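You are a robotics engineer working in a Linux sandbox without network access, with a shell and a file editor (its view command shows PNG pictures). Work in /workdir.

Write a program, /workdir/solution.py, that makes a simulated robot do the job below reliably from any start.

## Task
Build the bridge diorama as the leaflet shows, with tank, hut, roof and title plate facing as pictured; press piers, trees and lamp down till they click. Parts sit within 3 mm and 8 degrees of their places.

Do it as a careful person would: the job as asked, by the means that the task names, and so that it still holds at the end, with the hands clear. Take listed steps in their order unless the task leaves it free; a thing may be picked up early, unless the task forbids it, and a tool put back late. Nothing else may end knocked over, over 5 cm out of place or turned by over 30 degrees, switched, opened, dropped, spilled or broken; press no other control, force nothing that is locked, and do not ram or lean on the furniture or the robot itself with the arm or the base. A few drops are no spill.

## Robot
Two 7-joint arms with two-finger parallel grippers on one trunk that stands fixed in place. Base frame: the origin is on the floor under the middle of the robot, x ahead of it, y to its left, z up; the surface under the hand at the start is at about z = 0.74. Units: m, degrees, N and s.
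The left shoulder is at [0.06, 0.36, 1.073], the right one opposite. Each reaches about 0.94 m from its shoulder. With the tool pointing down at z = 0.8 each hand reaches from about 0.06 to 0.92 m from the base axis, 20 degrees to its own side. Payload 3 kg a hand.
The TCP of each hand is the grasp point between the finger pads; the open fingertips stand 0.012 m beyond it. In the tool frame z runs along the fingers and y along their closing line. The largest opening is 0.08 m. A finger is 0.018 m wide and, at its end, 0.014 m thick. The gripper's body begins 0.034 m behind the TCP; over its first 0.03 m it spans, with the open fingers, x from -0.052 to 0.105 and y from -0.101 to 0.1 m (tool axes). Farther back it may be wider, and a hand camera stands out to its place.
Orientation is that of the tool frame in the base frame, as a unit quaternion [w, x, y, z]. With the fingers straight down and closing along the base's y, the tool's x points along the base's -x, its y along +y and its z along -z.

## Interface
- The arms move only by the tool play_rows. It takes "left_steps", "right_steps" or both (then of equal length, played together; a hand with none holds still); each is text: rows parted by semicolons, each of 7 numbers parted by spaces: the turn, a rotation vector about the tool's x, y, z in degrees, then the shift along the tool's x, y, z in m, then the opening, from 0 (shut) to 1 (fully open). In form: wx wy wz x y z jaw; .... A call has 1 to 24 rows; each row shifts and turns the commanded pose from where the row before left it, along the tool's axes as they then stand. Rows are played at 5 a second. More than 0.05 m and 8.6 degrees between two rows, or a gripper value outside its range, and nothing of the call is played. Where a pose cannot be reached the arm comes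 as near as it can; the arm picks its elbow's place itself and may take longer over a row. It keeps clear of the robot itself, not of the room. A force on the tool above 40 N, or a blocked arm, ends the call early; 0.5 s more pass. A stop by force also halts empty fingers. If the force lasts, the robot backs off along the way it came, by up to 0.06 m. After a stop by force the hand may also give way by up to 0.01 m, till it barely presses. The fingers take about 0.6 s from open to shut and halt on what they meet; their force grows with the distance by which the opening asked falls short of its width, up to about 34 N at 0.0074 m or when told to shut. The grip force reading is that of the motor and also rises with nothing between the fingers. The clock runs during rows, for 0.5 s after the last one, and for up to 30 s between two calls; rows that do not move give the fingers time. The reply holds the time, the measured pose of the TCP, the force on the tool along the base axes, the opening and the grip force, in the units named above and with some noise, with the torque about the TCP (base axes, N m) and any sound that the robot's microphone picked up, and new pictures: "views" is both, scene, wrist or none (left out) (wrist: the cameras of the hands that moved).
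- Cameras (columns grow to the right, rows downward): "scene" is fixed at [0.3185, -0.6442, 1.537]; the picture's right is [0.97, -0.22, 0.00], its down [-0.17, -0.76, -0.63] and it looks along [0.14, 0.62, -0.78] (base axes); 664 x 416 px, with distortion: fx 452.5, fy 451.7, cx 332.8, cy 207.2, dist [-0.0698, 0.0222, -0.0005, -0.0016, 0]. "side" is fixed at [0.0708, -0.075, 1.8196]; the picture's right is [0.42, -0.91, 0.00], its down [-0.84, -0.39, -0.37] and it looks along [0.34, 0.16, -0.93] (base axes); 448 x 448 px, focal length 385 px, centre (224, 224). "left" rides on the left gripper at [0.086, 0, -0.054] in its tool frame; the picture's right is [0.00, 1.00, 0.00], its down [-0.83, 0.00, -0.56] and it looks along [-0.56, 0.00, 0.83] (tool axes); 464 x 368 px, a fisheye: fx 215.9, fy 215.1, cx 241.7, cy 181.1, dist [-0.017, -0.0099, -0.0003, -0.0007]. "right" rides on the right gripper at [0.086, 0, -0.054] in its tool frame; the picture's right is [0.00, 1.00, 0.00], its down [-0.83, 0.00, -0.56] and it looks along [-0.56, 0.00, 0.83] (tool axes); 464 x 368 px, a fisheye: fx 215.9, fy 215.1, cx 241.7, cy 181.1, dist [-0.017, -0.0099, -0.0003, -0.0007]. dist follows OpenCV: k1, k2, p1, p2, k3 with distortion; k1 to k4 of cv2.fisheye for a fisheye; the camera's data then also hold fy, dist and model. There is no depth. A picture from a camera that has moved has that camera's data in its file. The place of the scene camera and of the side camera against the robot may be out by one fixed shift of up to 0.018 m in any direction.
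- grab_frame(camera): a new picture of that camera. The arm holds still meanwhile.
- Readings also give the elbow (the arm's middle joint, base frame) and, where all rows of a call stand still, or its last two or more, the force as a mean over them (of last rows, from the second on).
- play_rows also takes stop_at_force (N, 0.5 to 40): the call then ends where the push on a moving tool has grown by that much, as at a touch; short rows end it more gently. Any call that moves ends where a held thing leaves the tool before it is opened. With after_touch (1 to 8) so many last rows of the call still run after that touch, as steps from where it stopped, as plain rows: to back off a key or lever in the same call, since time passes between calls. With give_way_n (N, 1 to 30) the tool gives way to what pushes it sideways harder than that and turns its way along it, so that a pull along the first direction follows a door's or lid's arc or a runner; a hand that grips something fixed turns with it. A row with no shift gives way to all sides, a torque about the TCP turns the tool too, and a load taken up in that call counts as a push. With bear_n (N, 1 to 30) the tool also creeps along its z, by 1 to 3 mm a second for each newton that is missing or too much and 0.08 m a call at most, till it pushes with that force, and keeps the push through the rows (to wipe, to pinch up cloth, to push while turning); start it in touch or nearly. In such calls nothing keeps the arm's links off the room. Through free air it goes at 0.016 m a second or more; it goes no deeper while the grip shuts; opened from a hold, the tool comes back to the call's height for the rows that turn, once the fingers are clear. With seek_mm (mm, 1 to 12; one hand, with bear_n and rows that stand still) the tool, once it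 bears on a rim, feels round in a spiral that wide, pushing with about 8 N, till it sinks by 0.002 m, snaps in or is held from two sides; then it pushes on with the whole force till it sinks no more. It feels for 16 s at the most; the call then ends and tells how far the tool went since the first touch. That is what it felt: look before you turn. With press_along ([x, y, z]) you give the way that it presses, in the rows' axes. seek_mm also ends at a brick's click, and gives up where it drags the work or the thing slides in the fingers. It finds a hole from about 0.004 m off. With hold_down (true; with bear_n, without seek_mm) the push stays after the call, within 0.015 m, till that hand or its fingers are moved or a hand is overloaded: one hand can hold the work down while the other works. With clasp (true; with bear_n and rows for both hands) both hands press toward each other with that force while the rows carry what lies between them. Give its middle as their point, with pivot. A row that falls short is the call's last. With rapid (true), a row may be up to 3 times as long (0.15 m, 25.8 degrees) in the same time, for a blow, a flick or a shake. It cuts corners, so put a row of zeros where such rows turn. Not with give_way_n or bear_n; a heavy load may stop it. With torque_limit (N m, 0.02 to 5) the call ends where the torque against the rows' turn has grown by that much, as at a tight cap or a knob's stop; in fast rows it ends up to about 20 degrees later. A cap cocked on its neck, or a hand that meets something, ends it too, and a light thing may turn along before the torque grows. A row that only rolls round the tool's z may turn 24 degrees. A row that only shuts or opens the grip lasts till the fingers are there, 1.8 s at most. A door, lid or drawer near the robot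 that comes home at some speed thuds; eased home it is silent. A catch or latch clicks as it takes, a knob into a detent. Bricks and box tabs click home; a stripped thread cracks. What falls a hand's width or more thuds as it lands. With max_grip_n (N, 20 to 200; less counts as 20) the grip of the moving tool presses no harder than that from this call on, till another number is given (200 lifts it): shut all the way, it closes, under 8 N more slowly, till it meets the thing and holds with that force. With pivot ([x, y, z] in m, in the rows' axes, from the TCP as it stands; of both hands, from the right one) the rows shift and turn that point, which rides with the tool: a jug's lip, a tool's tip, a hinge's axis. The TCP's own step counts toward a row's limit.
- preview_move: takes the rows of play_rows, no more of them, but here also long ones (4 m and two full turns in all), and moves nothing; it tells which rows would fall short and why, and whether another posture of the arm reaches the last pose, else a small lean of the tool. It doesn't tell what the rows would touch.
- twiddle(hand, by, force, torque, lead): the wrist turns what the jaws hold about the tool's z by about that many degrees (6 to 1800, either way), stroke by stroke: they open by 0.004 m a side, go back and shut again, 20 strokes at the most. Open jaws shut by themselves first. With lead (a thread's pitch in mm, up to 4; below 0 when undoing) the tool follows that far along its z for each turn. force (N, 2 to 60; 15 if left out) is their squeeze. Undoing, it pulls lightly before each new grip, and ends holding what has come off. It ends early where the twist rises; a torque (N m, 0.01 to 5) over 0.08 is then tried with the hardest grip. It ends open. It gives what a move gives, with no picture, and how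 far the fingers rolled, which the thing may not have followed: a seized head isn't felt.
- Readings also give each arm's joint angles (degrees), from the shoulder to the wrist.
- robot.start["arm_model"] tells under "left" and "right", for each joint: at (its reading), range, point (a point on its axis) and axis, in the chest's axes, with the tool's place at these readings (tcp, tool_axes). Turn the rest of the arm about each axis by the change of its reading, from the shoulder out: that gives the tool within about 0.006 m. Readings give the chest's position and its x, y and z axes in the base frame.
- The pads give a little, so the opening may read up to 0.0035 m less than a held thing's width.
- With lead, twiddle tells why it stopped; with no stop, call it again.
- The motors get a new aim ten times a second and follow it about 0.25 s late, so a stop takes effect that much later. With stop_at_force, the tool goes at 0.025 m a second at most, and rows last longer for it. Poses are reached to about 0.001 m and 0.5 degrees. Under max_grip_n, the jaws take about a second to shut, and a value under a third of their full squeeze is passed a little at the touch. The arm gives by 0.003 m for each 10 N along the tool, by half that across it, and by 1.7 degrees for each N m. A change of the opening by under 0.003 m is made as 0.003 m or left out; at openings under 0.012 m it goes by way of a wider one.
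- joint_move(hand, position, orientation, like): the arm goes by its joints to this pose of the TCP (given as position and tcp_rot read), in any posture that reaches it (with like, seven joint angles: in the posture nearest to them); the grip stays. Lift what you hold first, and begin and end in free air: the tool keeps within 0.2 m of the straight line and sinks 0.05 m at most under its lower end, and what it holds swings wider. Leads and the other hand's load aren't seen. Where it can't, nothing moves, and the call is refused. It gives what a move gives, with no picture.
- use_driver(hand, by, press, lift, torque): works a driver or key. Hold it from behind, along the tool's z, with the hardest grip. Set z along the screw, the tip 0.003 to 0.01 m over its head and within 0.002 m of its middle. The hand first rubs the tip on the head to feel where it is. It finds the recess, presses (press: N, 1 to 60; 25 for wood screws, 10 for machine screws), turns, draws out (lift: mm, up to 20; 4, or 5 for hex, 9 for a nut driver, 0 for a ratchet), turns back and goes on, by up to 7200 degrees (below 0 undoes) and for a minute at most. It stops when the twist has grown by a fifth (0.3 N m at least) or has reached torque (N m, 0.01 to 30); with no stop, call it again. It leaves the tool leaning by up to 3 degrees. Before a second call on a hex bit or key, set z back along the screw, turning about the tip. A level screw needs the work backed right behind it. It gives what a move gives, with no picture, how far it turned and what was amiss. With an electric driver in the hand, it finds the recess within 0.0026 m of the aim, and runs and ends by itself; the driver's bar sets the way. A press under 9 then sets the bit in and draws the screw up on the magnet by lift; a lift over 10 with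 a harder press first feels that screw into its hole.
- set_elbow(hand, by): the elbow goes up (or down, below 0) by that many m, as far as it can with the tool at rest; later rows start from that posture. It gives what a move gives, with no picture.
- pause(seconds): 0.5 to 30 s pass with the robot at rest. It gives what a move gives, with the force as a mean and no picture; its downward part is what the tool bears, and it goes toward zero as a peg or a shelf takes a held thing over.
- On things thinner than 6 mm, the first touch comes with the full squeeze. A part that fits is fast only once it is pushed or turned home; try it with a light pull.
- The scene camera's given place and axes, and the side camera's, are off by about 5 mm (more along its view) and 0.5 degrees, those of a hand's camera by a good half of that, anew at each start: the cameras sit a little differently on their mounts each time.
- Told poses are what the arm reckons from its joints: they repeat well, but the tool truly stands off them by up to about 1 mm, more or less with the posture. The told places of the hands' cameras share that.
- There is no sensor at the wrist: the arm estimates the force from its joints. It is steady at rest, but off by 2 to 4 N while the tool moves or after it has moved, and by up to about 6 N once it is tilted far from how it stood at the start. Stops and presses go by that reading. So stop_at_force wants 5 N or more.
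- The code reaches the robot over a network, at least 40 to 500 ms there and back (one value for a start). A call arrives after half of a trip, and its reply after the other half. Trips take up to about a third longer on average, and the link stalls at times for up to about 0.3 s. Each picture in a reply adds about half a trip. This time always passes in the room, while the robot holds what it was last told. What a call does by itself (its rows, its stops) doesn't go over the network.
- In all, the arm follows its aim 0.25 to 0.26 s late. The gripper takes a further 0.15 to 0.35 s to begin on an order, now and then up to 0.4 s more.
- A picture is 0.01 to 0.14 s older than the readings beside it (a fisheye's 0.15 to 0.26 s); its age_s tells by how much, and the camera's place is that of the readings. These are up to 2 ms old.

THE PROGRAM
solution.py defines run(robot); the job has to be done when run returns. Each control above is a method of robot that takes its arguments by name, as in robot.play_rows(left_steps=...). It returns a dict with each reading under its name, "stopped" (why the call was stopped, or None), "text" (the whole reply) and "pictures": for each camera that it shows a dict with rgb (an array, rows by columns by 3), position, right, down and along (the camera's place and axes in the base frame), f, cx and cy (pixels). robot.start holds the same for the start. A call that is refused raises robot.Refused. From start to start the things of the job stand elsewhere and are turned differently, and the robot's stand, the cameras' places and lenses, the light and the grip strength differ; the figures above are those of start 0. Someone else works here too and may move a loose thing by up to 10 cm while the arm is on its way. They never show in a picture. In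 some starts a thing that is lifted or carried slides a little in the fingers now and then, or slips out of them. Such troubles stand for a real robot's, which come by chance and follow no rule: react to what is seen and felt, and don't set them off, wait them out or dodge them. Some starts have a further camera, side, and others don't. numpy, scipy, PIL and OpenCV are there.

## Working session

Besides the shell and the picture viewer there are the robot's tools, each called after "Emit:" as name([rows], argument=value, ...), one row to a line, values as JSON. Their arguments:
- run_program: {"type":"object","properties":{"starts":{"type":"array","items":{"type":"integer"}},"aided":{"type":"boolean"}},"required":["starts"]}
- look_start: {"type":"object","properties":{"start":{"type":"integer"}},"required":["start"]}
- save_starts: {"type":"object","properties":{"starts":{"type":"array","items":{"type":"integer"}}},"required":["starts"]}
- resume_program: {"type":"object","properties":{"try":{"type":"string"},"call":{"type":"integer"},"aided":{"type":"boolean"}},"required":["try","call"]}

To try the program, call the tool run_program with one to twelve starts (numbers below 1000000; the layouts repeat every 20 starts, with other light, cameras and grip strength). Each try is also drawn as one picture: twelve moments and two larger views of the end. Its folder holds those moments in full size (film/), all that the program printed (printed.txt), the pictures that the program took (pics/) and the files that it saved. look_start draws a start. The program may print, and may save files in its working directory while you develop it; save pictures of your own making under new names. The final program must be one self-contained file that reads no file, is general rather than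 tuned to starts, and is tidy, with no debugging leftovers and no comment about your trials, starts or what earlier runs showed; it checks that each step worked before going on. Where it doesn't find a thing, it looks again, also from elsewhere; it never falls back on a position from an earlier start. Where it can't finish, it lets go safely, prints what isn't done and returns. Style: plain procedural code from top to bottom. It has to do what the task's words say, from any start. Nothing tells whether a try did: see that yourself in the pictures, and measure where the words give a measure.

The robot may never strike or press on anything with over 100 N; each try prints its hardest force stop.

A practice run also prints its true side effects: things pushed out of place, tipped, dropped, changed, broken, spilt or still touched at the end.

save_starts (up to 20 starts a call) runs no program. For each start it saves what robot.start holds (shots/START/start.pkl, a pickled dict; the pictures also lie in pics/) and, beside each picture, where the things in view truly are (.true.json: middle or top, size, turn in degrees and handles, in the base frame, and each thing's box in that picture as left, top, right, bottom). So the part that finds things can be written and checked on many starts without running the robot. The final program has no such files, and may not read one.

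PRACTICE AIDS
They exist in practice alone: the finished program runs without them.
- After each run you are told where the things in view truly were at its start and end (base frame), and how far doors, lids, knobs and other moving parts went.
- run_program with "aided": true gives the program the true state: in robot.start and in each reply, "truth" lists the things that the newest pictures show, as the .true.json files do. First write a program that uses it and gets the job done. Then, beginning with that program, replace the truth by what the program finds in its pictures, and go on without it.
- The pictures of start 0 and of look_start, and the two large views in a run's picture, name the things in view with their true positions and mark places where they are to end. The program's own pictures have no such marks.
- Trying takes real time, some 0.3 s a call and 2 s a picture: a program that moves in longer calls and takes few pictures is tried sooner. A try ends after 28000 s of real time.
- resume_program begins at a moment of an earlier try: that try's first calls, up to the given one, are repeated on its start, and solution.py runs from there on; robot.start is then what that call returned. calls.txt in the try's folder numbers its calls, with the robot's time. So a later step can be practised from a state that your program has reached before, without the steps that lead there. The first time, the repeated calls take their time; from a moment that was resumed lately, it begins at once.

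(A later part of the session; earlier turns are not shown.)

```bash
cd /workdir && cat mk.sh && wc -l src/* dev/*.py && cat src/00_head* src/10_geometry* src/20_models*
```

```text
#!/bin/bash
cd /workdir
case "$1" in final) cat src/*.py;; drops) cat src/*.py dev/debug.py dev/drops.py;; *) cat src/*.py dev/debug.py;; esac > solution.py
python3 -m py_compile solution.py && python3 -m pyflakes solution.py 2>/dev/null | head
    26 src/00_head.py
   124 src/10_geometry.py
   113 src/20_models.py
    99 src/30_camera.py
   100 src/32_fit.py
   293 src/34_find.py
   267 src/40_arm.py
   219 src/45_look.py
   302 src/50_plan.py
   216 src/60_handle.py
   100 src/70_job.py
    37 dev/bench.py
    58 dev/collect.py
    89 dev/debug.py
    32 dev/drops.py
    20 dev/ex1.py
    47 dev/ex2.py
    30 dev/ex3.py
    24 dev/ex4.py
    24 dev/ex5.py
    19 dev/fake.py
    30 dev/kin0.py
    56 dev/kin1.py
    53 dev/lib0.py
   102 dev/meas.py
    37 dev/mot0.py
    38 dev/mot1.py
    59 dev/off.py
    20 dev/rep.py
    59 dev/shapefit.py
  2693 total
"""Builds the bridge diorama with two arms and their hand cameras."""
import math
from itertools import product
from types import SimpleNamespace as Record

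import cv2
import numpy as np
from scipy import ndimage
from scipy.sparse.csgraph import dijkstra
from scipy.spatial import ConvexHull, cKDTree
from scipy.spatial.transform import Rotation

MM = 0.001
FAR = 9.0
TABLE = 0.74
WORKSPACE = 1.02
HANDS = ("left", "right")
SIDE = {"left": 1, "right": -1}
DOWN = np.diag([-1.0, 1.0, -1.0, 1.0])

world = Record()
arms = {}


class Trouble(Exception):
    """A step did not go as planned."""

# ---------------------------------------------------------------- geometry

def unit(v):
    v = np.asarray(v, float)
    return v / np.linalg.norm(v, axis=-1, keepdims=True)


def frame(position=(0, 0, 0), axes=np.eye(3)):
    T = np.eye(4)
    T[:3, :3], T[:3, 3] = axes, position
    return T


def shift(x=0, y=0, z=0):
    """A translation, given in mm."""
    return frame(np.array([x, y, z]) * MM)


def turn(axis, degrees):
    vector = np.eye(3)["xyz".index(axis)] * math.radians(degrees)
    return frame(axes=cv2.Rodrigues(vector)[0])


def twist(v):
    """The small motion with shift v[:3] and rotation vector v[3:]."""
    return frame(v[:3], cv2.Rodrigues(np.array(v[3:6], float))[0])


def inv(T):
    return frame(-T[:3, :3].T @ T[:3, 3], T[:3, :3].T)


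def apply(T, points):
    return np.asarray(points) @ T[:3, :3].T + T[:3, 3]


def rotvec(T):
    skew = (T[..., (2, 0, 1), (1, 2, 0)] - T[..., (1, 2, 0), (2, 0, 1)]) / 2 + 1e-12
    sine = np.linalg.norm(skew, axis=-1, keepdims=True)
    return skew / sine * np.arctan2(sine, (T[..., (0, 1, 2), (0, 1, 2)].sum(-1, keepdims=True) - 1) / 2)


def apart(A, B):
    """Distance in mm and angle in degrees between two poses."""
    D = inv(A) @ B
    return np.linalg.norm(D[:3, 3]) / MM, math.degrees(np.linalg.norm(rotvec(D)))


def on_table(x, y, yaw=0):
    return frame((x, y, TABLE)) @ turn("z", yaw)


def box(x0, x1, y0, y1, z0, z1):
    return [(x, y, z) for x in (x0, x1) for y in (y0, y1) for z in (z0, z1)]


def prism(axis, start, end, outline):
    """A convex outline drawn out along one axis."""
    return [np.insert(corner, "xyz".index(axis), at) for at in (start, end)
            for corner in np.array(outline, float)]


def lathe(outline, x=0, y=0, sides=16):
    """A convex outline of (radius, height) turned about an upright axis."""
    return [(x + r * math.cos(a), y + r * math.sin(a), z) for r, z in outline
            for a in np.arange(sides) * 2 * math.pi / sides]


def make_shape(solids, spacing=4):
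    """Planes, edges and surface points of a union of convex (material, corners in mm)."""
    planes, first, edges, corners, skin = [], [], [], [], []
    for _, points in solids:
        points = np.array(points, float) * MM
        hull = ConvexHull(points)
        alike = np.abs(hull.equations[:, None] - hull.equations).max(2) < 1e-5
        kept, face = np.unique(alike.argmax(1), return_inverse=True)
        face, known = face + len(planes), sum(map(len, corners))
        for i, triangle in enumerate(hull.simplices):
            edges += [(*(np.delete(triangle, j) + known), face[i], face[other])
                      for j, other in enumerate(hull.neighbors[i]) if face[i] < face[other]]
            a, b, c = points[triangle]
            n = int(np.ptp(points[triangle], axis=0).max() / (spacing * MM)) + 2
            s, t = np.tril_indices(n + 1)
            skin.append(a + np.outer(s - t, b - a) / n + np.outer(t, c - a) / n)
        first.append(len(planes))
        planes += list(hull.equations[kept])
        corners.append(points)
    skin = np.concatenate(skin)
    skin = skin[np.unique(np.round(skin / (0.7 * spacing * MM)), axis=0, return_index=True)[1]]
    planes, vertices = np.array(planes), np.concatenate(corners)
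    owner = np.repeat(np.arange(len(first)), np.diff(first + [len(planes)]))
    materials = [solids[i][0].split()[0 if up > 0.9 else -1] for i, up in zip(owner, planes[:, 2])]
    return Record(normals=planes[:, :3], offsets=planes[:, 3], first=np.array(first), owner=owner,
                  edges=np.array(edges), vertices=vertices, solids=corners, skin=skin,
                  materials=np.array([MATERIALS.index(name) for name in materials]),
                  middle=(vertices.min(0) + vertices.max(0)) / 2,
                  radius=np.linalg.norm(np.ptp(vertices, axis=0)) / 2)


def stable_attitudes(shape):
    """The attitudes in which a shape lies still on a table."""
    planes = np.unique(ConvexHull(shape.vertices).equations.round(5), axis=0)
    depths = -(planes[:, :3] @ shape.skin.mean(0) + planes[:, 3])
    steady = (depths / np.maximum(planes[:, :3] @ planes[:, :3].T, 1e-6)).min(1) > depths - 1e-6
    return [frame(axes=Rotation.align_vectors((0, 0, -1), normal)[0].as_matrix()) for normal in planes[steady, :3]]


def outside(shape, points):
    """How far each point lies outside each solid of a shape, at least."""
    return np.maximum.reduceat(points @ shape.normals.T + shape.offsets, shape.first, axis=1)


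def cast(shape, origin, directions):
    """Range and face of the first hit of each ray on a shape; FAR and -1 for a miss."""
    slope = directions @ shape.normals.T
    slope[np.abs(slope) < 1e-9] = 1e-9
    crossing = -(shape.normals @ origin + shape.offsets) / slope
    entries = np.where(slope < 0, crossing, -FAR)
    enter = np.maximum.reduceat(entries, shape.first, axis=1)
    leave = np.minimum.reduceat(np.where(slope > 0, crossing, FAR), shape.first, axis=1)
    enter = np.where((enter < leave) & (enter > 0), enter, FAR)
    face = np.where(shape.owner == enter.argmin(1)[:, None], entries, -FAR).argmax(1)
    return enter.min(1), np.where(enter.min(1) < FAR, face, -1)

# ---------------------------------------------------------------- the kit

# Warmth, greenness and log brightness against the table; spread of hue and of brightness.
COLOURS = {
    "table": (0.0, 0.0, 0.0, 0.0, 0.25),
    "plinth": (0.115, -0.017, -1.4, 0.008, 0.3),
    "soil": (0.093, 0.017, -1.0, 0.006, 0.3),
    "water": (-0.185, 0.046, -0.6, 0.008, 0.35),
    "grass": (0.126, 0.152, -0.55, 0.012, 0.3),
    "road": (0.155, 0.022, -0.35, 0.002, 0.3),
    "stone": (0.042, 0.01, -0.45, 0.002, 0.45),
    "lug": (0.042, 0.01, -0.7, 0.002, 0.45),
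    "peg": (0.045, 0.02, -0.2, 0.012, 0.4),
    "wood": (0.198, 0.004, -0.65, 0.003, 0.35),
    "steel": (0.3, -0.112, -1.0, 0.004, 0.35),
    "olive": (0.089, 0.076, -1.05, 0.015, 0.35),
    "barrel": (0.07, 0.062, -0.65, 0.008, 0.3),
    "brass": (0.335, 0.072, -0.65, 0.006, 0.4),
    "wall": (0.067, 0.017, -0.65, 0.003, 0.55),
    "door": (-0.2, -0.021, -1.3, 0.006, 0.35),
    "glass": (-0.035, 0.003, -1.4, 0.008, 0.3),
    "tile": (0.33, -0.12, -0.8, 0.004, 0.35),
    "iron": (-0.005, 0.0, -1.35, 0.003, 0.22),
    "glow": (0.13, 0.035, -0.2, 0.006, 0.3),
    "bark": (0.128, -0.006, -1.35, 0.005, 0.35),
    "leaves": (0.077, 0.204, -1.0, 0.008, 0.35),
    "paper": (0.025, 0.01, -0.2, 0.005, 0.3),
    "ink": (0.06, 0.05, -1.1, 0.08, 0.2),
    "robot": (0.004, 0.006, -0.8, 0.003, 0.6),
}
MATERIALS = list(COLOURS)
PALETTE = np.array(list(COLOURS.values()), np.float32)
BOTH = (-1, 1)
PEGS = [(102, -46), (-108, -56), (-122, 58)]


def fence(material, x, y, half_x, half_y, wall, z0, z1):
    """Four walls round a rectangle."""
    return ([(material, box(x + s * half_x, x + s * (half_x + wall), y - half_y - wall, y + half_y + wall, z0, z1))
             for s in BOTH] +
            [(material, box(x - half_x - wall, x + half_x + wall, y + s * half_y, y + s * (half_y + wall), z0, z1))
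             for s in BOTH])


def strut(x0, x1):
    return prism("y", -2, 2, [(x0 - 1.5, 5), (x0 + 1.5, 5), (x1 + 1.5, 31), (x1 - 1.5, 31)])


def printed(outline):
    """A picture on the leaflet's leaning face, given across it and up it."""
    return "ink", [(u, v / 2 - 96.5 - proud, v * 0.866) for u, v in outline for proud in (-1, 0.3)]


SOLIDS = {
    "leaflet": [("paper", prism("x", -210, 210, [(-96.5, 0), (56.5, 265), (60, 265), (96.5, 0)])),
                printed([(38, 10), (165, 10), (165, 78), (38, 78)]),
                printed([(-160, 30), (-67, 11), (-45, 43), (-58, 55), (-139, 71)])],
    "base": [("plinth", box(-162, 162, -88, 88, 2.7, 12)), ("plinth", box(-145, 145, -70, 70, 0, 2.7)),
             ("water", box(-76.8, 76.8, -84, 84, 12, 12.7)), ("stone", box(105.7, 134.3, 42.7, 71.3, 42, 47))]
    + [("grass on soil", box(76.8 * s, 158 * s, 27.8 * t, 84 * t, 12, 42)) for s in BOTH for t in BOTH]
    + [("road on soil", box(76.8 * s, 158 * s, -27.8, 27.8, 12, 42)) for s in BOTH]
    + fence("stone", -40, 0, 10.7, 44.8, 2.7, 12, 18.8) + fence("stone", 40, 0, 10.7, 44.8, 2.7, 12, 18.8)
    + fence("plinth", 0, -72, 38.3, 7.3, 2.9, 12, 18.7)
    + [("peg", lathe([(3, 42), (3, 49), (2, 51)], x, y, 8)) for x, y in PEGS],
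    "pier": [("stone", box(-10, 10, -44, 44, 0, 20))]
    + [("lug", box(-10, 10, a * s, b * s, 20, 26)) for s in BOTH for a, b in ((28.6, 31.6), (40.6, 44))],
    "deck": [("wood", box(-75, 75, -28, 28, 0, 8))] + [("wood", box(-75, 75, 25.3 * s, 28 * s, 8, 10.6)) for s in BOTH],
    "truss": [("steel", box(-75, 75, -4, 4, 0, 7)), ("steel", box(-52, 52, -2.5, 2.5, 29.2, 33.7))]
    + [("steel", strut(a * s, b * s)) for s in BOTH for a, b in ((73.5, 49), (24.5, 49), (24.5, 0))],
    "tank": [("olive", [(x, y * s, z) for s in BOTH for x, y, z in (
                 (-55, 23.6, 0), (23.7, 23.6, 0), (-66.4, 25, 13.6), (-64.3, 25, 19), (29.6, 25, 15.6),
                 (16.6, 25, 19), (37, 17.5, 13.8))]),
             ("olive", [(x, y * s, z) for s in BOTH for x, y, z in (
                 (-38, 13.6, 18), (-23, 19.4, 18), (-5.5, 18, 18), (5, 5, 18),
                 (-34, 12.6, 32.2), (-21, 16.2, 32.2), (-3.4, 15.2, 32.2), (6, 5.4, 32.2))]),
             ("barrel", box(0, 67, -1.05, 1.05, 26.7, 28.8))],
    "plate": [("brass", prism("x", -38, 38, [(7, 0), (-7, 0), (-7, 6), (-2, 18.7), (7, 18.7)]))],
    "hut": fence("wall", 0, 0, 15, 15, 3, 0, 34)
    + [("door", box(-12, -1, -18.1, -17, 0, 26)), ("glass", box(4, 13, -18.1, -17, 14, 25))]
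    + [("glass", box(17 * s, 18.1 * s, -7, 7, 14, 25)) for s in BOTH],
    "roof": [("tile", prism("x", -21, 21, [(-22.2, 7), (22.2, 7), (22.2, 10), (0, 23.2), (-22.2, 10)])),
             ("wall", box(-14.5, 14.5, -14.5, 14.5, 0, 7))],
    "tree": [("bark", lathe([(12, 0), (12, 3)])), ("bark", lathe([(6.2, 3), (6.2, 10), (3.6, 14.5)], sides=8)),
             ("bark", lathe([(3.6, 14.5), (3.6, 21)], sides=8)),
             ("leaves", lathe([(8.3, 21), (13.2, 27), (14, 35), (14, 53), (11.9, 63), (8.7, 71), (2.4, 79)], sides=12))],
    "lamp": [("iron", lathe([(10, 0), (10, 3)])), ("iron", lathe([(7, 3), (7, 15), (2.8, 19)], sides=12)),
             ("iron", lathe([(2.8, 19), (1.95, 52)], sides=8)), ("glow", lathe([(2.9, 52), (5.1, 62)], sides=12)),
             ("iron", lathe([(7.2, 62), (7.2, 62.6), (0.3, 67)], sides=12))],
    "finger": [("robot", box(-10.5, 10.5, -1, 16, -9, 13.5)), ("robot", box(-13, 13, 4, 28, -50, -6))],
}
SHAPES = {kind: make_shape(solids, {"leaflet": 10, "base": 5}.get(kind, 3)) for kind, solids in SOLIDS.items()}

# The materials that a thing is recognised by.
LOOKS = {"base": "grass road water soil", "leaflet": "ink", "deck": "wood", "tank": "olive barrel", "roof": "tile",
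         "truss": "steel", "plate": "brass", "tree": "leaves bark", "pier": "stone lug",
         "hut": "wall door glass", "lamp": "iron glow"}
FIXTURES = ("base", "leaflet")
UPRIGHT = np.eye(4)
# The ways that a thing usually rests on the table.
USUAL_RESTS = {"pier": [UPRIGHT, turn("y", 90)], "tree": [UPRIGHT, turn("y", 88)], "lamp": [UPRIGHT, turn("y", 92.7)]}
# Turns that leave a part the same, and those that leave it only nearly the same.
SYMMETRY = {"pier": 2, "deck": 2, "truss": 2, "roof": 2, "tree": 12, "lamp": 12}
LOOKALIKES = {"hut": [turn("z", 90), turn("z", 180), turn("z", 270)], "plate": [turn("z", 180)],
              "tank": [shift(-29) @ turn("z", 180)], "pier": [shift(z=20) @ turn("x", 180)]}

# The leaflet's steps: each part with its place on the base (mm), facing as its model does.
STEPS = [("pier", -40, 0, 14), ("pier", 40, 0, 14), ("deck", 0, 0, 34), ("tank", 7, 0, 42),
         ("truss", 0, 36, 34), ("truss", 0, -36, 34), ("plate", 0, -72, 13.8), ("hut", 120, 57, 42),
         ("roof", 120, 57, 69), ("lamp", 102, -46, 42), ("tree", -108, -56, 42), ("tree", -122, 58, 42)]
CLICKING = ("pier", "tree", "lamp")
# Parts that bear the next one, which could not sit right without them.
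BEARING = ("deck", "hut")
```

```bash
cd /workdir && cat src/30_camera* src/32_fit* src/34_find*
```

```text
# ---------------------------------------------------------------- pictures

def told_camera(picture):
    axes = np.array([picture["right"], picture["down"], picture["along"]]).T
    return frame(picture["position"], Rotation.from_matrix(axes).as_matrix())


def make_view(hand, picture):
    """A hand camera's picture with the tool pose that it was taken from."""
    tool = told_camera(picture) @ inv(arms[hand].told_mount)
    tool[:3, 3] = world.reading[hand + "_position"]
    angles = np.linspace(0, 1.5, 600)
    return Record(hand=hand, tool=tool, gap=world.reading[hand + "_finger_gap"] / MM,
                  rgb=cv2.GaussianBlur(picture["rgb"].astype(np.float32), (0, 0), 0.6), angles=angles,
                  radii=angles * np.polyval([*picture["dist"][::-1], 1], angles ** 2),
                  focal=np.array([picture["f"], picture["fy"]]), centre=np.array([picture["cx"], picture["cy"]]))


def camera(view):
    return view.tool @ arms[view.hand].mount


def to_pixels(view, local):
    """Pixels of points given in the camera's axes."""
    across = np.hypot(local[..., 0], local[..., 1]) + 1e-12
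    radius = np.interp(np.arctan2(across, local[..., 2]), view.angles, view.radii)
    return local[..., :2] * (radius / across)[..., None] * view.focal + view.centre


def project(view, points):
    return to_pixels(view, apply(inv(camera(view)), points))


def rays(view, pixels):
    flat = (pixels - view.centre) / view.focal
    radius = np.linalg.norm(flat, axis=-1, keepdims=True) + 1e-12
    angle = np.interp(radius, view.radii, view.angles)
    return np.concatenate([flat / radius * np.sin(angle), np.cos(angle)], -1) @ camera(view)[:3, :3].T


def on_level(view, directions, height=TABLE):
    """Where rays from the camera meet a level plane."""
    eye = camera(view)[:3, 3]
    return eye + unit(directions) * ((height - eye[2]) / np.minimum(unit(directions)[..., 2:], -0.05))


def usable(view, pixels):
    """Whether pixels lie within the lens's circle and above the gripper's body."""
    u, v = pixels[..., 0], pixels[..., 1]
    return ((np.linalg.norm(pixels - view.centre, axis=-1) < 1.02 * view.focal[0]) & (v > 3)
            & (v < view.centre[1] + 0.56 * view.focal[1]) & (u > 3) & (u < view.rgb.shape[1] - 4))


def sample(image, pixels):
    return cv2.remap(image, pixels.astype(np.float32), None, cv2.INTER_LINEAR)


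def tones(view, rgb):
    """Warmth, greenness and log brightness of colours, the table being plain white."""
    red, green, blue = np.moveaxis(rgb / arms[view.hand].white + 0.03, -1, 0)
    total = red + green + blue
    return (red - blue) / total, (2 * green - red - blue) / total / 1.7, np.log(total / 3)


def likeness(tone, material):
    """How much tones look like a material (an index, or one for each), from 0 to 1."""
    warmth, greenness, brightness, hue_spread, brightness_spread = np.moveaxis(PALETTE[material], -1, 0)
    strength = np.hypot(warmth, greenness) + 1e-6
    hue = np.arctan2(greenness, warmth)
    noise = 0.0035 * np.exp(-0.7 * tone[2]) + hue_spread
    along = (tone[0] * np.cos(hue) + tone[1] * np.sin(hue) - strength) / (noise + 0.14 * strength)
    across = (tone[1] * np.cos(hue) - tone[0] * np.sin(hue)) / (noise + 0.03 * strength)
    misfit = along ** 2 + across ** 2 + ((tone[2] - brightness) / brightness_spread) ** 2
    return 1 / (1 + (misfit / 9) ** 3)


def fingers(view):
    return [Record(kind="finger", pose=view.tool @ turn("z", angle) @ shift(y=view.gap / 2)) for angle in (0, 180)]


def trace(view, pixels, things):
    """Range, material, surface normal and index of the thing (or -1) that each pixel should show."""
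    eye, directions = camera(view)[:3, 3], rays(view, pixels)
    reach = np.linalg.norm(on_level(view, directions, TABLE - 2 * MM) - eye, axis=1)
    material, index = np.zeros(len(pixels), int), np.full(len(pixels), -1)
    normal = np.tile([0.0, 0.0, 1.0], (len(pixels), 1))
    for i, thing in enumerate(things):
        shape = SHAPES[thing.kind]
        off_line = np.linalg.norm(np.cross(directions, apply(thing.pose, shape.middle) - eye), axis=1)
        near = np.flatnonzero(off_line < shape.radius)
        if len(near):
            distance, face = cast(shape, apply(inv(thing.pose), eye), directions[near] @ thing.pose[:3, :3])
            first = (distance < reach[near]) & (face >= 0)
            near, face = near[first], face[first]
            reach[near], index[near] = distance[first], i
            material[near] = shape.materials[face]
            normal[near] = shape.normals[face] @ thing.pose[:3, :3].T
    return reach, material, normal, index

# ---------------------------------------------------------------- fitting models to edges

# How far a fit may be expected to shift (m) and turn (rad) a thing, along and about three axes.
ON_TABLE = np.array([0.02, 0.02, 1e-6, 1e-6, 1e-6, 0.3])
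IN_FINGERS = np.array([0.0003, 0.0015, 0.002, 0.005, 0.005, 0.01])
IN_SEAT = np.array([0.0003, 0.0003, 0.0003, 1e-6, 1e-6, 0.005])
ANY_WAY = np.array([0.003, 0.003, 0.003, 0.06, 0.06, 0.06])
FALLEN = np.array([0.005, 0.005, 0.005, 0.2, 0.2, 0.2])


def scene_for(view, thing):
    """The thing, then the fingers and all else that may hide it or lie behind it."""
    return [thing] + fingers(view) + others(thing)


def edge_points(view, thing):
    """Points on the thing's visible edges, their pixels and normals, and the materials on both sides."""
    shape, eye = SHAPES[thing.kind], camera(view)[:3, 3]
    facing = shape.normals @ apply(inv(thing.pose), eye) + shape.offsets > 0
    start, end, left, right = shape.edges.T
    sharp = (shape.normals[left] * shape.normals[right]).sum(1) < 0.65
    shown = (facing[left] != facing[right]) | (facing[left] & sharp)
    start, end = apply(thing.pose, shape.vertices[start[shown]]), apply(thing.pose, shape.vertices[end[shown]])
    spacing = 2 + 25 * shape.radius
    counts = np.round(np.linalg.norm(project(view, start) - project(view, end), axis=1) / spacing).astype(int)
    edge = np.repeat(np.arange(len(counts)), counts)
    share = (np.arange(len(edge)) - (np.cumsum(counts) - counts)[edge] + 0.5) / counts[edge]
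    points = start[edge] + (end - start)[edge] * share[:, None]
    pixels = project(view, points)
    normals = unit(project(view, points + (end - start)[edge] * 1e-3) - pixels)[:, ::-1] * (-1, 1)
    probes = pixels + normals * np.array([0, -0.3, 0.3])[:, None, None]
    reach, material, surface, _ = (np.array(np.split(found, 3)) for found in
                                   trace(view, probes.reshape(-1, 2), scene_for(view, thing)))
    real = ((material[1] != material[2]) | ((surface[1] * surface[2]).sum(1) < 0.65)
            | (np.abs(reach[1] - reach[2]) > 4 * MM))
    keep = real & usable(view, pixels) & (reach[0] > np.linalg.norm(points - eye, axis=1) - 0.3 * MM)
    return points[keep], pixels[keep], normals[keep], material[1:, keep]


def edge_misfit(view, thing, reach):
    """Edge points, how their pixels follow them, how far off the pictured edges lie and how surely."""
    points, pixels, normals, sides = edge_points(view, thing)
    if not len(points):
        return points, points, np.zeros(0), np.zeros(0)
    steps = np.arange(-2 * reach - 4, 2 * reach + 5) / 2
    lines = pixels[:, None] + normals[:, None] * steps[:, None]
    rgb = 1 + sum(sample(view.rgb, lines + side * normals[:, None, ::-1] * (-1, 1)) for side in (-1, 0, 1)) / 3
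    light = (rgb / arms[view.hand].white) ** 1.8
    change = ndimage.gaussian_filter1d(light / light.mean((1, 2), keepdims=True), 1.2, axis=1, order=1)
    contrast = np.sqrt(change.mean(2) ** 2 + 9 * change.var(2))
    tone = tones(view, rgb)
    before, after = likeness(tone, sides[0][:, None]), likeness(tone, sides[1][:, None])
    fitting = (0.2 + before[:, :-8]) * (0.2 + after[:, 8:]) / 1.44
    reverse = (0.2 + after[:, :-8]) * (0.2 + before[:, 8:]) / 1.44
    fitting = fitting * np.minimum(1, 0.2 + fitting / reverse)
    low, middle, high = contrast[:, 3:-5], contrast[:, 4:-4], contrast[:, 5:-3]
    sure = ((middle >= low) & (middle > high)) * np.sqrt(fitting) * middle ** 2 / (middle ** 2 + 0.033 ** 2)
    best = np.arange(len(points)), (sure * np.exp(-(steps[4:-4] / reach) ** 2)).argmax(1)
    offsets = steps[4:-4][best[1]] + ((high - low) / np.maximum(2 * middle - low - high, 1e-9))[best].clip(-1, 1) / 4
    slopes = np.stack([((project(view, points + axis) - pixels) * normals).sum(1) for axis in np.eye(3) * 1e-5], 1)
    return points, slopes / 1e-5, offsets, sure[best] / (1 + (offsets / (0.35 * reach)) ** 2)


def lever(pivot, points, slopes):
    """How edge pixels follow the shifts and turns of a frame that carries the points."""
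    return np.c_[slopes @ pivot[:3, :3], np.cross(points - pivot[:3, 3], slopes) @ pivot[:3, :3]]


def refine(thing, views, freedom=ON_TABLE, axes=np.eye(3), reaches=(10, 8, 6, 4, 3, 2, 2)):
    """Moves a thing's pose onto its pictured edges; returns the share of edges that are then met."""
    moved, met = np.zeros(6), []
    for reach in reaches:
        pivot = frame(apply(thing.pose, SHAPES[thing.kind].middle), axes)
        stiffness, pull, met = np.diag(freedom ** -2.0), -moved / freedom ** 2, []
        for view in views:
            points, slopes, offsets, weights = edge_misfit(view, thing, reach)
            J = lever(pivot, points, slopes)
            stiffness, pull = stiffness + (J.T * weights) @ J, pull + (J.T * weights) @ offsets
            met += list(weights)
        step = np.linalg.solve(stiffness, pull)
        thing.pose, moved = pivot @ twist(step) @ inv(pivot) @ thing.pose, moved + step
    return sum(met) / max(len(met), 20)


def calibrate(base, views):
    """Fits the base's pose together with the places of the cameras on the hands."""
    freedom = np.r_[ON_TABLE, np.tile(np.repeat([0.004, 0.006], 3), 2)]
    moved = np.zeros(18)
    for reach in (10, 10, 8, 6, 4, 3, 2, 2, 2):
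        stiffness, pull = np.diag(freedom ** -2.0), -moved / freedom ** 2
        for view in views:
            points, slopes, offsets, weights = edge_misfit(view, base, reach)
            by_camera = -lever(camera(view), points, slopes)
            J = np.hstack([lever(base.pose, points, slopes)] + [by_camera * (view.hand == hand) for hand in HANDS])
            stiffness, pull = stiffness + (J.T * weights) @ J, pull + (J.T * weights) @ offsets
        step = np.linalg.solve(stiffness, pull)
        base.pose, moved = base.pose @ twist(step[:6]), moved + step
        for hand, change in zip(HANDS, step[6:].reshape(2, 6)):
            arms[hand].mount = arms[hand].mount @ twist(change)

# ---------------------------------------------------------------- finding things

def level_grid(x0, x1, y0, y1, cell, height=TABLE):
    x, y = np.mgrid[x0:x1:cell, y0:y1:cell]
    return np.stack([x, y, np.full_like(x, height)], -1)


def square_grid(centre, half, cell):
    half = math.ceil(half / cell) * cell
    return level_grid(centre[0] - half, centre[0] + half + cell / 2, centre[1] - half,
                      centre[1] + half + cell / 2, cell, centre[2])


def covered(view, things, grid, only=None):
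    """The cells of a level grid that things cover in a view; with only, their solids of these materials."""
    mask, eye = np.zeros(grid.shape[:2], np.uint8), camera(view)[:3, 3]
    cell = grid[1, 0, 0] - grid[0, 0, 0]
    for thing in things:
        for (material, _), corners in zip(SOLIDS[thing.kind], SHAPES[thing.kind].solids):
            if only is None or material.split()[0] in only:
                cells = (on_level(view, apply(thing.pose, corners) - eye, grid[0, 0, 2]) - grid[0, 0]) / cell
                cv2.fillConvexPoly(mask, cv2.convexHull((16 * cells[:, 1::-1]).astype(np.int32)), 1, shift=4)
    return mask


def grown(mask, cells):
    return cv2.dilate(mask, cv2.getStructuringElement(cv2.MORPH_ELLIPSE, (2 * cells + 1,) * 2))


def evidence(view, materials, grid, known):
    """How much a grid's cells look like any of the materials, and which are seen past the known things."""
    pixels = project(view, grid)
    seen = usable(view, pixels) & (grown(covered(view, known + fingers(view), grid), 1) == 0)
    tone = tones(view, sample(view.rgb, pixels))
    like = np.max([likeness(tone, MATERIALS.index(name)) for name in materials], axis=0)
    if "table" not in materials:
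        like = like * (1 - likeness(tone, 0))
    return (like * seen).astype(np.float32), seen


def overview(views, materials, grid, known):
    """The evidence of several views together; near views count most."""
    total, weights = 0, 1e-3
    for view in views:
        like, seen = evidence(view, materials, grid, known)
        weight = seen * np.linalg.norm(grid - camera(view)[:3, 3], axis=2) ** -4
        total, weights = total + like * weight, weights + weight
    return (total / weights).astype(np.float32), weights > 1e-2


def balance_white(views):
    """Takes the table's colour in each camera as its white."""
    for hand in HANDS:
        grid = level_grid(0.42, 0.7, -0.55, 0.55, 0.01)
        pixels = [(view, project(view, grid)) for view in views if view.hand == hand]
        colours = np.concatenate([sample(view.rgb, at)[usable(view, at)] for view, at in pixels])
        arms[hand].white = np.median(colours[colours.sum(1) > np.median(colours.sum(1))], axis=0)
        for spread in (0.03, 0.015, 0.01):
            warmth, greenness, brightness = tones(pixels[0][0], colours)
            arms[hand].white = colours[(np.hypot(warmth, greenness) < spread) & (brightness > -0.45)].mean(0)


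def measure_table(views):
    """Finds the table's front and back edges and its left end; walls stand behind and to the left."""
    grid = level_grid(0.1, 1.3, -0.75, 1.1, 0.005)
    bare = overview(views, ["table"], grid, [])[0]
    patches = ndimage.label(ndimage.binary_opening(bare > 0.6, iterations=3))[0]
    top = patches == np.bincount(patches[patches > 0]).argmax()
    world.front, world.back = grid[top.sum(1) > 15, 0, 0][[0, -1]]
    world.right, world.left = grid[0, top.sum(0) > 15, 1][[0, -1]]


def resting(kind, attitude, x, y):
    """The pose of a thing that lies on the table in this attitude, with its middle over x, y."""
    shape = SHAPES[kind]
    middle = apply(attitude, shape.middle)
    return frame((x - middle[0], y - middle[1], TABLE - apply(attitude, shape.vertices)[:, 2].min())) @ attitude


def middle_of(thing):
    return apply(thing.pose, SHAPES[thing.kind].middle)


def variants(kind, pose):
    """The poses that are the same as this one for a part of this kind."""
    count = SYMMETRY.get(kind, 1)
    return [pose @ turn("z", 360 * i / count) for i in range(count)]


def both_ways(pose):
    return [pose, pose @ turn("z", 180)]


def mismatch(kind, pose, like):
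    """By how many mm or degrees two poses of a part differ."""
    spin = 180 / SYMMETRY[kind] if SYMMETRY.get(kind, 1) > 2 else 0
    distance, angle = min((apart(variant, like) for variant in variants(kind, pose)), key=lambda found: found[1])
    return max(distance, math.degrees(math.acos(min(1, pose[:3, 2] @ like[:3, 2]))) if spin else angle)


def clearest(views, point, known, count=3):
    """The nearest views that show a point."""
    def shows(view):
        pixel = project(view, np.array([point]))
        return (usable(view, pixel)[0] and trace(view, pixel, known + fingers(view))[0][0]
                > np.linalg.norm(point - camera(view)[:3, 3]) - 0.02)
    return sorted(filter(shows, views), key=lambda view: np.linalg.norm(camera(view)[:3, 3] - point))[:count]


def match_outline(kind, rests, views, centre, reach, known):
    """Scores and poses at which a kind's outline matches the pictures near a point, best first."""
    radius, materials = SHAPES[kind].radius, LOOKS[kind].split()
    cell, half = max(1.5 * MM, radius / 45), 1.25 * radius + 10 * MM
    patch, whole = square_grid(centre, half, cell), square_grid(centre, half + reach, cell)
    pictures = [evidence(view, materials, whole, known)[0] for view in views]
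    found = []
    for rest in rests:
        scan = []
        for yaw in range(0, 360, 6 if radius > 0.06 else 10):
            thing, total = Record(kind=kind, pose=resting(kind, turn("z", yaw) @ rest, *centre[:2])), 0
            for view, picture in zip(views, pictures):
                inside = covered(view, [thing], patch, materials)
                ring = grown(inside, 4) - grown(inside, 1)
                stencil = inside / (inside.sum() + 1) - ring / (ring.sum() + 1)
                total = total + cv2.matchTemplate(picture, stencil.astype(np.float32), cv2.TM_CCORR) / len(views)
            step = whole[np.unravel_index(total.argmax(), total.shape)] - patch[0, 0]
            scan.append((total.max(), frame(step) @ thing.pose))
        scores = np.array([score for score, _ in scan])
        found += [scan[i] for i in np.flatnonzero(scores == ndimage.maximum_filter1d(scores, 7, mode="wrap"))[:6]]
    return sorted(found, key=lambda entry: -entry[0])


def agreement(thing, views):
    """How well the pixels on and round a thing show the materials that they should, from 0 to 1."""
    shape = SHAPES[thing.kind]
    points = apply(thing.pose, shape.skin[::len(shape.skin) // 700 + 1])
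    likes, materials = [], []
    for view in views:
        pixels = project(view, points) + np.random.default_rng(0).normal(0, 3, (len(points), 2))
        _, material, _, index = trace(view, pixels, scene_for(view, thing))
        like = likeness(tones(view, sample(view.rgb, pixels[None])[0]), material)
        own = usable(view, pixels) & (index <= 0)
        likes, materials = np.r_[likes, like[own]], np.r_[materials, material[own]]
    weights = (np.bincount(materials.astype(int), minlength=1) + 10.0)[materials.astype(int)] ** -0.7
    return (likes * weights).sum() / max(weights.sum(), 2)


def rank(thing, poses, views, freedom=ON_TABLE):
    """Quality and pose of each guess at a thing's pose after fitting it to the views, best first."""
    ranked = []
    for pose in poses:
        guess = Record(name=thing.name, kind=thing.kind, pose=pose)
        ranked.append((math.sqrt(refine(guess, views, freedom) * agreement(guess, views)), guess.pose))
    return sorted(ranked, key=lambda entry: -entry[0])


def nudged(pose):
    """A pose and its near neighbours, so that a fit does not stay caught on the wrong edges."""
    return [pose] + [frame(axis * (1, 1, 0) * step * MM) @ pose for axis in pose[:3, :3].T if abs(axis[2]) < 0.6
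                     for step in (-5, -2.5, 2.5, 5)]


def others(thing):
    return [other_thing for other_thing in world.things if other_thing.name != thing.name and not other_thing.lost]


def likely_places(thing, views, around=None, reach=0.15):
    """The middles of patches in a thing's colours that no other known thing accounts for, best first."""
    kind, known = thing.kind, others(thing)
    size, cell = min(SHAPES[kind].radius, 0.1), 3 * MM
    grid = level_grid(world.front, world.back, world.right, world.left, cell, TABLE + min(size / 3, 0.03))
    like = overview(views, ["paper"] if kind == "leaflet" else LOOKS[kind].split(), grid, known)[0]
    bare, seen = overview(views, ["table"], grid, known)
    crowd = cv2.GaussianBlur(seen * (1 - bare), (0, 0), size / cell) * (kind not in FIXTURES)
    blobs, places = cv2.GaussianBlur(like, (0, 0), size / cell / 3) / (crowd + 0.05), []
    centre, reach = ((0, 0, 0), WORKSPACE) if around is None else (around, reach)
    blobs[np.linalg.norm((grid - centre)[..., :2], axis=2) > reach] = 0
    while len(places) < 10 and blobs.max() > 0.4:
        places.append(grid[np.unravel_index(blobs.argmax(), blobs.shape)])
        blobs[np.linalg.norm(grid - places[-1], axis=2) < size] = 0
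    return places


def search(thing, views, *where):
    """The ranked guesses at the pose of a thing that rests on the table in one of its usual ways."""
    kind, known, matches = thing.kind, others(thing), []
    for centre in likely_places(thing, views, *where):
        near = clearest(views, centre, known)
        if near:
            leeway = 0.15 if kind == "leaflet" else 0.7 * min(SHAPES[kind].radius, 0.1)
            for _ in range(1 + (kind in FIXTURES)):
                found = match_outline(kind, USUAL_RESTS.get(kind, [UPRIGHT]), near, centre, leeway, known)
                centre = np.r_[middle_of(Record(kind=kind, pose=found[0][1]))[:2], centre[2]]
                leeway = 0.03
            matches.append((found, near))
    best = max([found[0][0] for found, _ in matches], default=0)
    ranked = [entry for found, near in matches for entry in
              rank(thing, [pose for score, pose in found if score > max(0.7 * best, 0.2)], near)]
    return sorted(ranked, key=lambda entry: -entry[0])


def occupancy(thing, views, voxels):
    """How much the views speak for (1) or against (-1) a thing filling each voxel."""
    total, count = 0, 0
    for view in views:
        pixels = np.mgrid[:view.rgb.shape[1]:1.5, :view.rgb.shape[0]:1.5].T
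        reach, material = (found.reshape(pixels.shape[:2]) for found in
                           trace(view, pixels.reshape(-1, 2), others(thing) + fingers(view))[:2])
        tone = tones(view, sample(view.rgb, pixels))
        like = np.max([likeness(tone, MATERIALS.index(name)) for name in LOOKS[thing.kind].split()], axis=0)
        expected = np.max([likeness(tone, np.roll(material, step, (0, 1))) for step in product((-1, 0, 1), repeat=2)], 0)
        at = project(view, voxels.reshape(len(voxels), -1, 3))
        seen = usable(view, at) & (np.linalg.norm(voxels - camera(view)[:3, 3], axis=3).reshape(at.shape[:2])
                                   < sample(reach.astype(np.float32), at / 1.5) + 2 * MM)
        total, count = total + seen * sample((like - expected).astype(np.float32), at / 1.5), count + seen
    return np.where(count > 0, total / (count + 1), -0.3).reshape(voxels.shape[:3])


def search_fallen(thing, views, around):
    """The ranked guesses at the pose of a thing that may lie in any way, on the table or on other things."""
    shape, cell, rng = SHAPES[thing.kind], 3 * MM, np.random.default_rng(0)
    voxels = square_grid(np.r_[around[:2], TABLE], 0.17, cell)[:, :, None] + np.outer(np.arange(-2, 36), (0, 0, cell))
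    field = occupancy(thing, views, voxels)
    chance = ndimage.gaussian_filter(np.maximum(field - 0.2, 0), shape.radius / cell / 4).ravel() ** 3 + 1e-30
    places = voxels.reshape(-1, 3)[rng.choice(len(chance), 1200, p=chance / chance.sum())]
    turns, skin = Rotation.random(1200, rng).as_matrix(), shape.skin[::len(shape.skin) // 120 + 1] - shape.middle

    def fill(places, turns):
        points = (skin @ turns.swapaxes(1, 2) + places[:, None] - voxels[0, 0, 0]) / cell
        return ndimage.map_coordinates(field, np.moveaxis(points, 2, 0), order=1, cval=-0.5).mean(1)

    scores = fill(places, turns)
    for spread in np.geomspace(0.4, 0.03, 120):
        moved = places + rng.normal(0, spread * 0.015, places.shape)
        turned = Rotation.from_rotvec(rng.normal(0, spread * rng.random((len(places), 1)), places.shape)).as_matrix() @ turns
        tried = fill(moved, turned)
        better = tried > scores
        places[better], turns[better], scores[better] = moved[better], turned[better], tried[better]
    poses = []
    for i in np.argsort(-scores)[:400]:
        pose = frame(places[i], turns[i]) @ frame(-shape.middle)
        if len(poses) < 24 and scores[i] > 0.6 * scores.max() and all(mismatch(thing.kind, pose, kept) > 25 for kept in poses):
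            poses.append(pose)
    return rank(thing, poses, views, FALLEN)


def in_sight(thing, view):
    """The share of a thing that a view would show."""
    skin = SHAPES[thing.kind].skin
    pixels = project(view, apply(thing.pose, skin[::len(skin) // 80 + 1]))
    return np.mean(usable(view, pixels) & (trace(view, pixels, scene_for(view, thing))[3] <= 0))


def settle_facing(thing, views):
    """Gives a thing that of its look-alike poses which the pixels favour; tells whether they do so clearly."""
    poses = [thing.pose @ change for change in [UPRIGHT] + LOOKALIKES.get(thing.kind, [])]
    lowest = [apply(pose, SHAPES[thing.kind].vertices)[:, 2].min() for pose in poses]
    guesses = [Record(name=thing.name, kind=thing.kind, pose=frame((0, 0, lowest[0] - low)) @ pose)
               for pose, low in zip(poses, lowest)]
    if len(guesses) == 2:
        for guess in guesses:
            refine(guess, views)
    scores = np.zeros(len(guesses))
    for view in views:
        corners = np.concatenate([project(view, apply(guess.pose, SHAPES[thing.kind].vertices)) for guess in guesses])
        (left, top), (right, bottom) = corners.min(0), corners.max(0)
        pixels = np.mgrid[left:right:1.5, top:bottom:1.5].reshape(2, -1).T
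        tone = tones(view, sample(view.rgb, pixels[None])[0])
        scores += [likeness(tone, trace(view, pixels, scene_for(view, guess))[1]) @ usable(view, pixels)
                   for guess in guesses]
    thing.pose = guesses[scores.argmax()].pose
    return (scores > scores.max() - 35).sum() == 1


def map_clutter(views):
    """Points on whatever else stands on the table, carved out of the space through which bare table shows."""
    cell, layers = 0.01, 15
    grid = level_grid(world.front + 0.02, world.back + 0.05, -0.8, world.left - 0.02, cell)
    carved, strange = np.zeros((*grid.shape[:2], layers), bool), np.zeros(grid.shape[:2])
    for view in views:
        bare, seen = evidence(view, ["table"], grid, world.things)
        strange += seen * (1 - 2 * bare)
        patches = ndimage.label(ndimage.binary_opening(bare > 0.6, np.ones((3, 3))))[0]
        bare = ((patches > 0) & (np.bincount(patches.ravel())[patches] > 60)).astype(np.float32)
        eye = camera(view)[:3, 3]
        for layer in range(layers):
            beyond = on_level(view, grid + (0, 0, layer * cell) - eye) - grid[0, 0]
            carved[..., layer] |= sample(bare, beyond[..., 1::-1] / cell) > 0.6
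    footprint = ndimage.binary_opening((strange > 1.2) & ~carved[..., 0], np.ones((2, 2)))
    footprint = footprint | ndimage.binary_closing(footprint, iterations=3)
    solid = ndimage.binary_dilation(footprint[..., None] & (np.cumsum(carved, axis=2) == 0))
    world.clutter = np.argwhere(solid & ~ndimage.binary_erosion(solid)) * cell + grid[0, 0]
```

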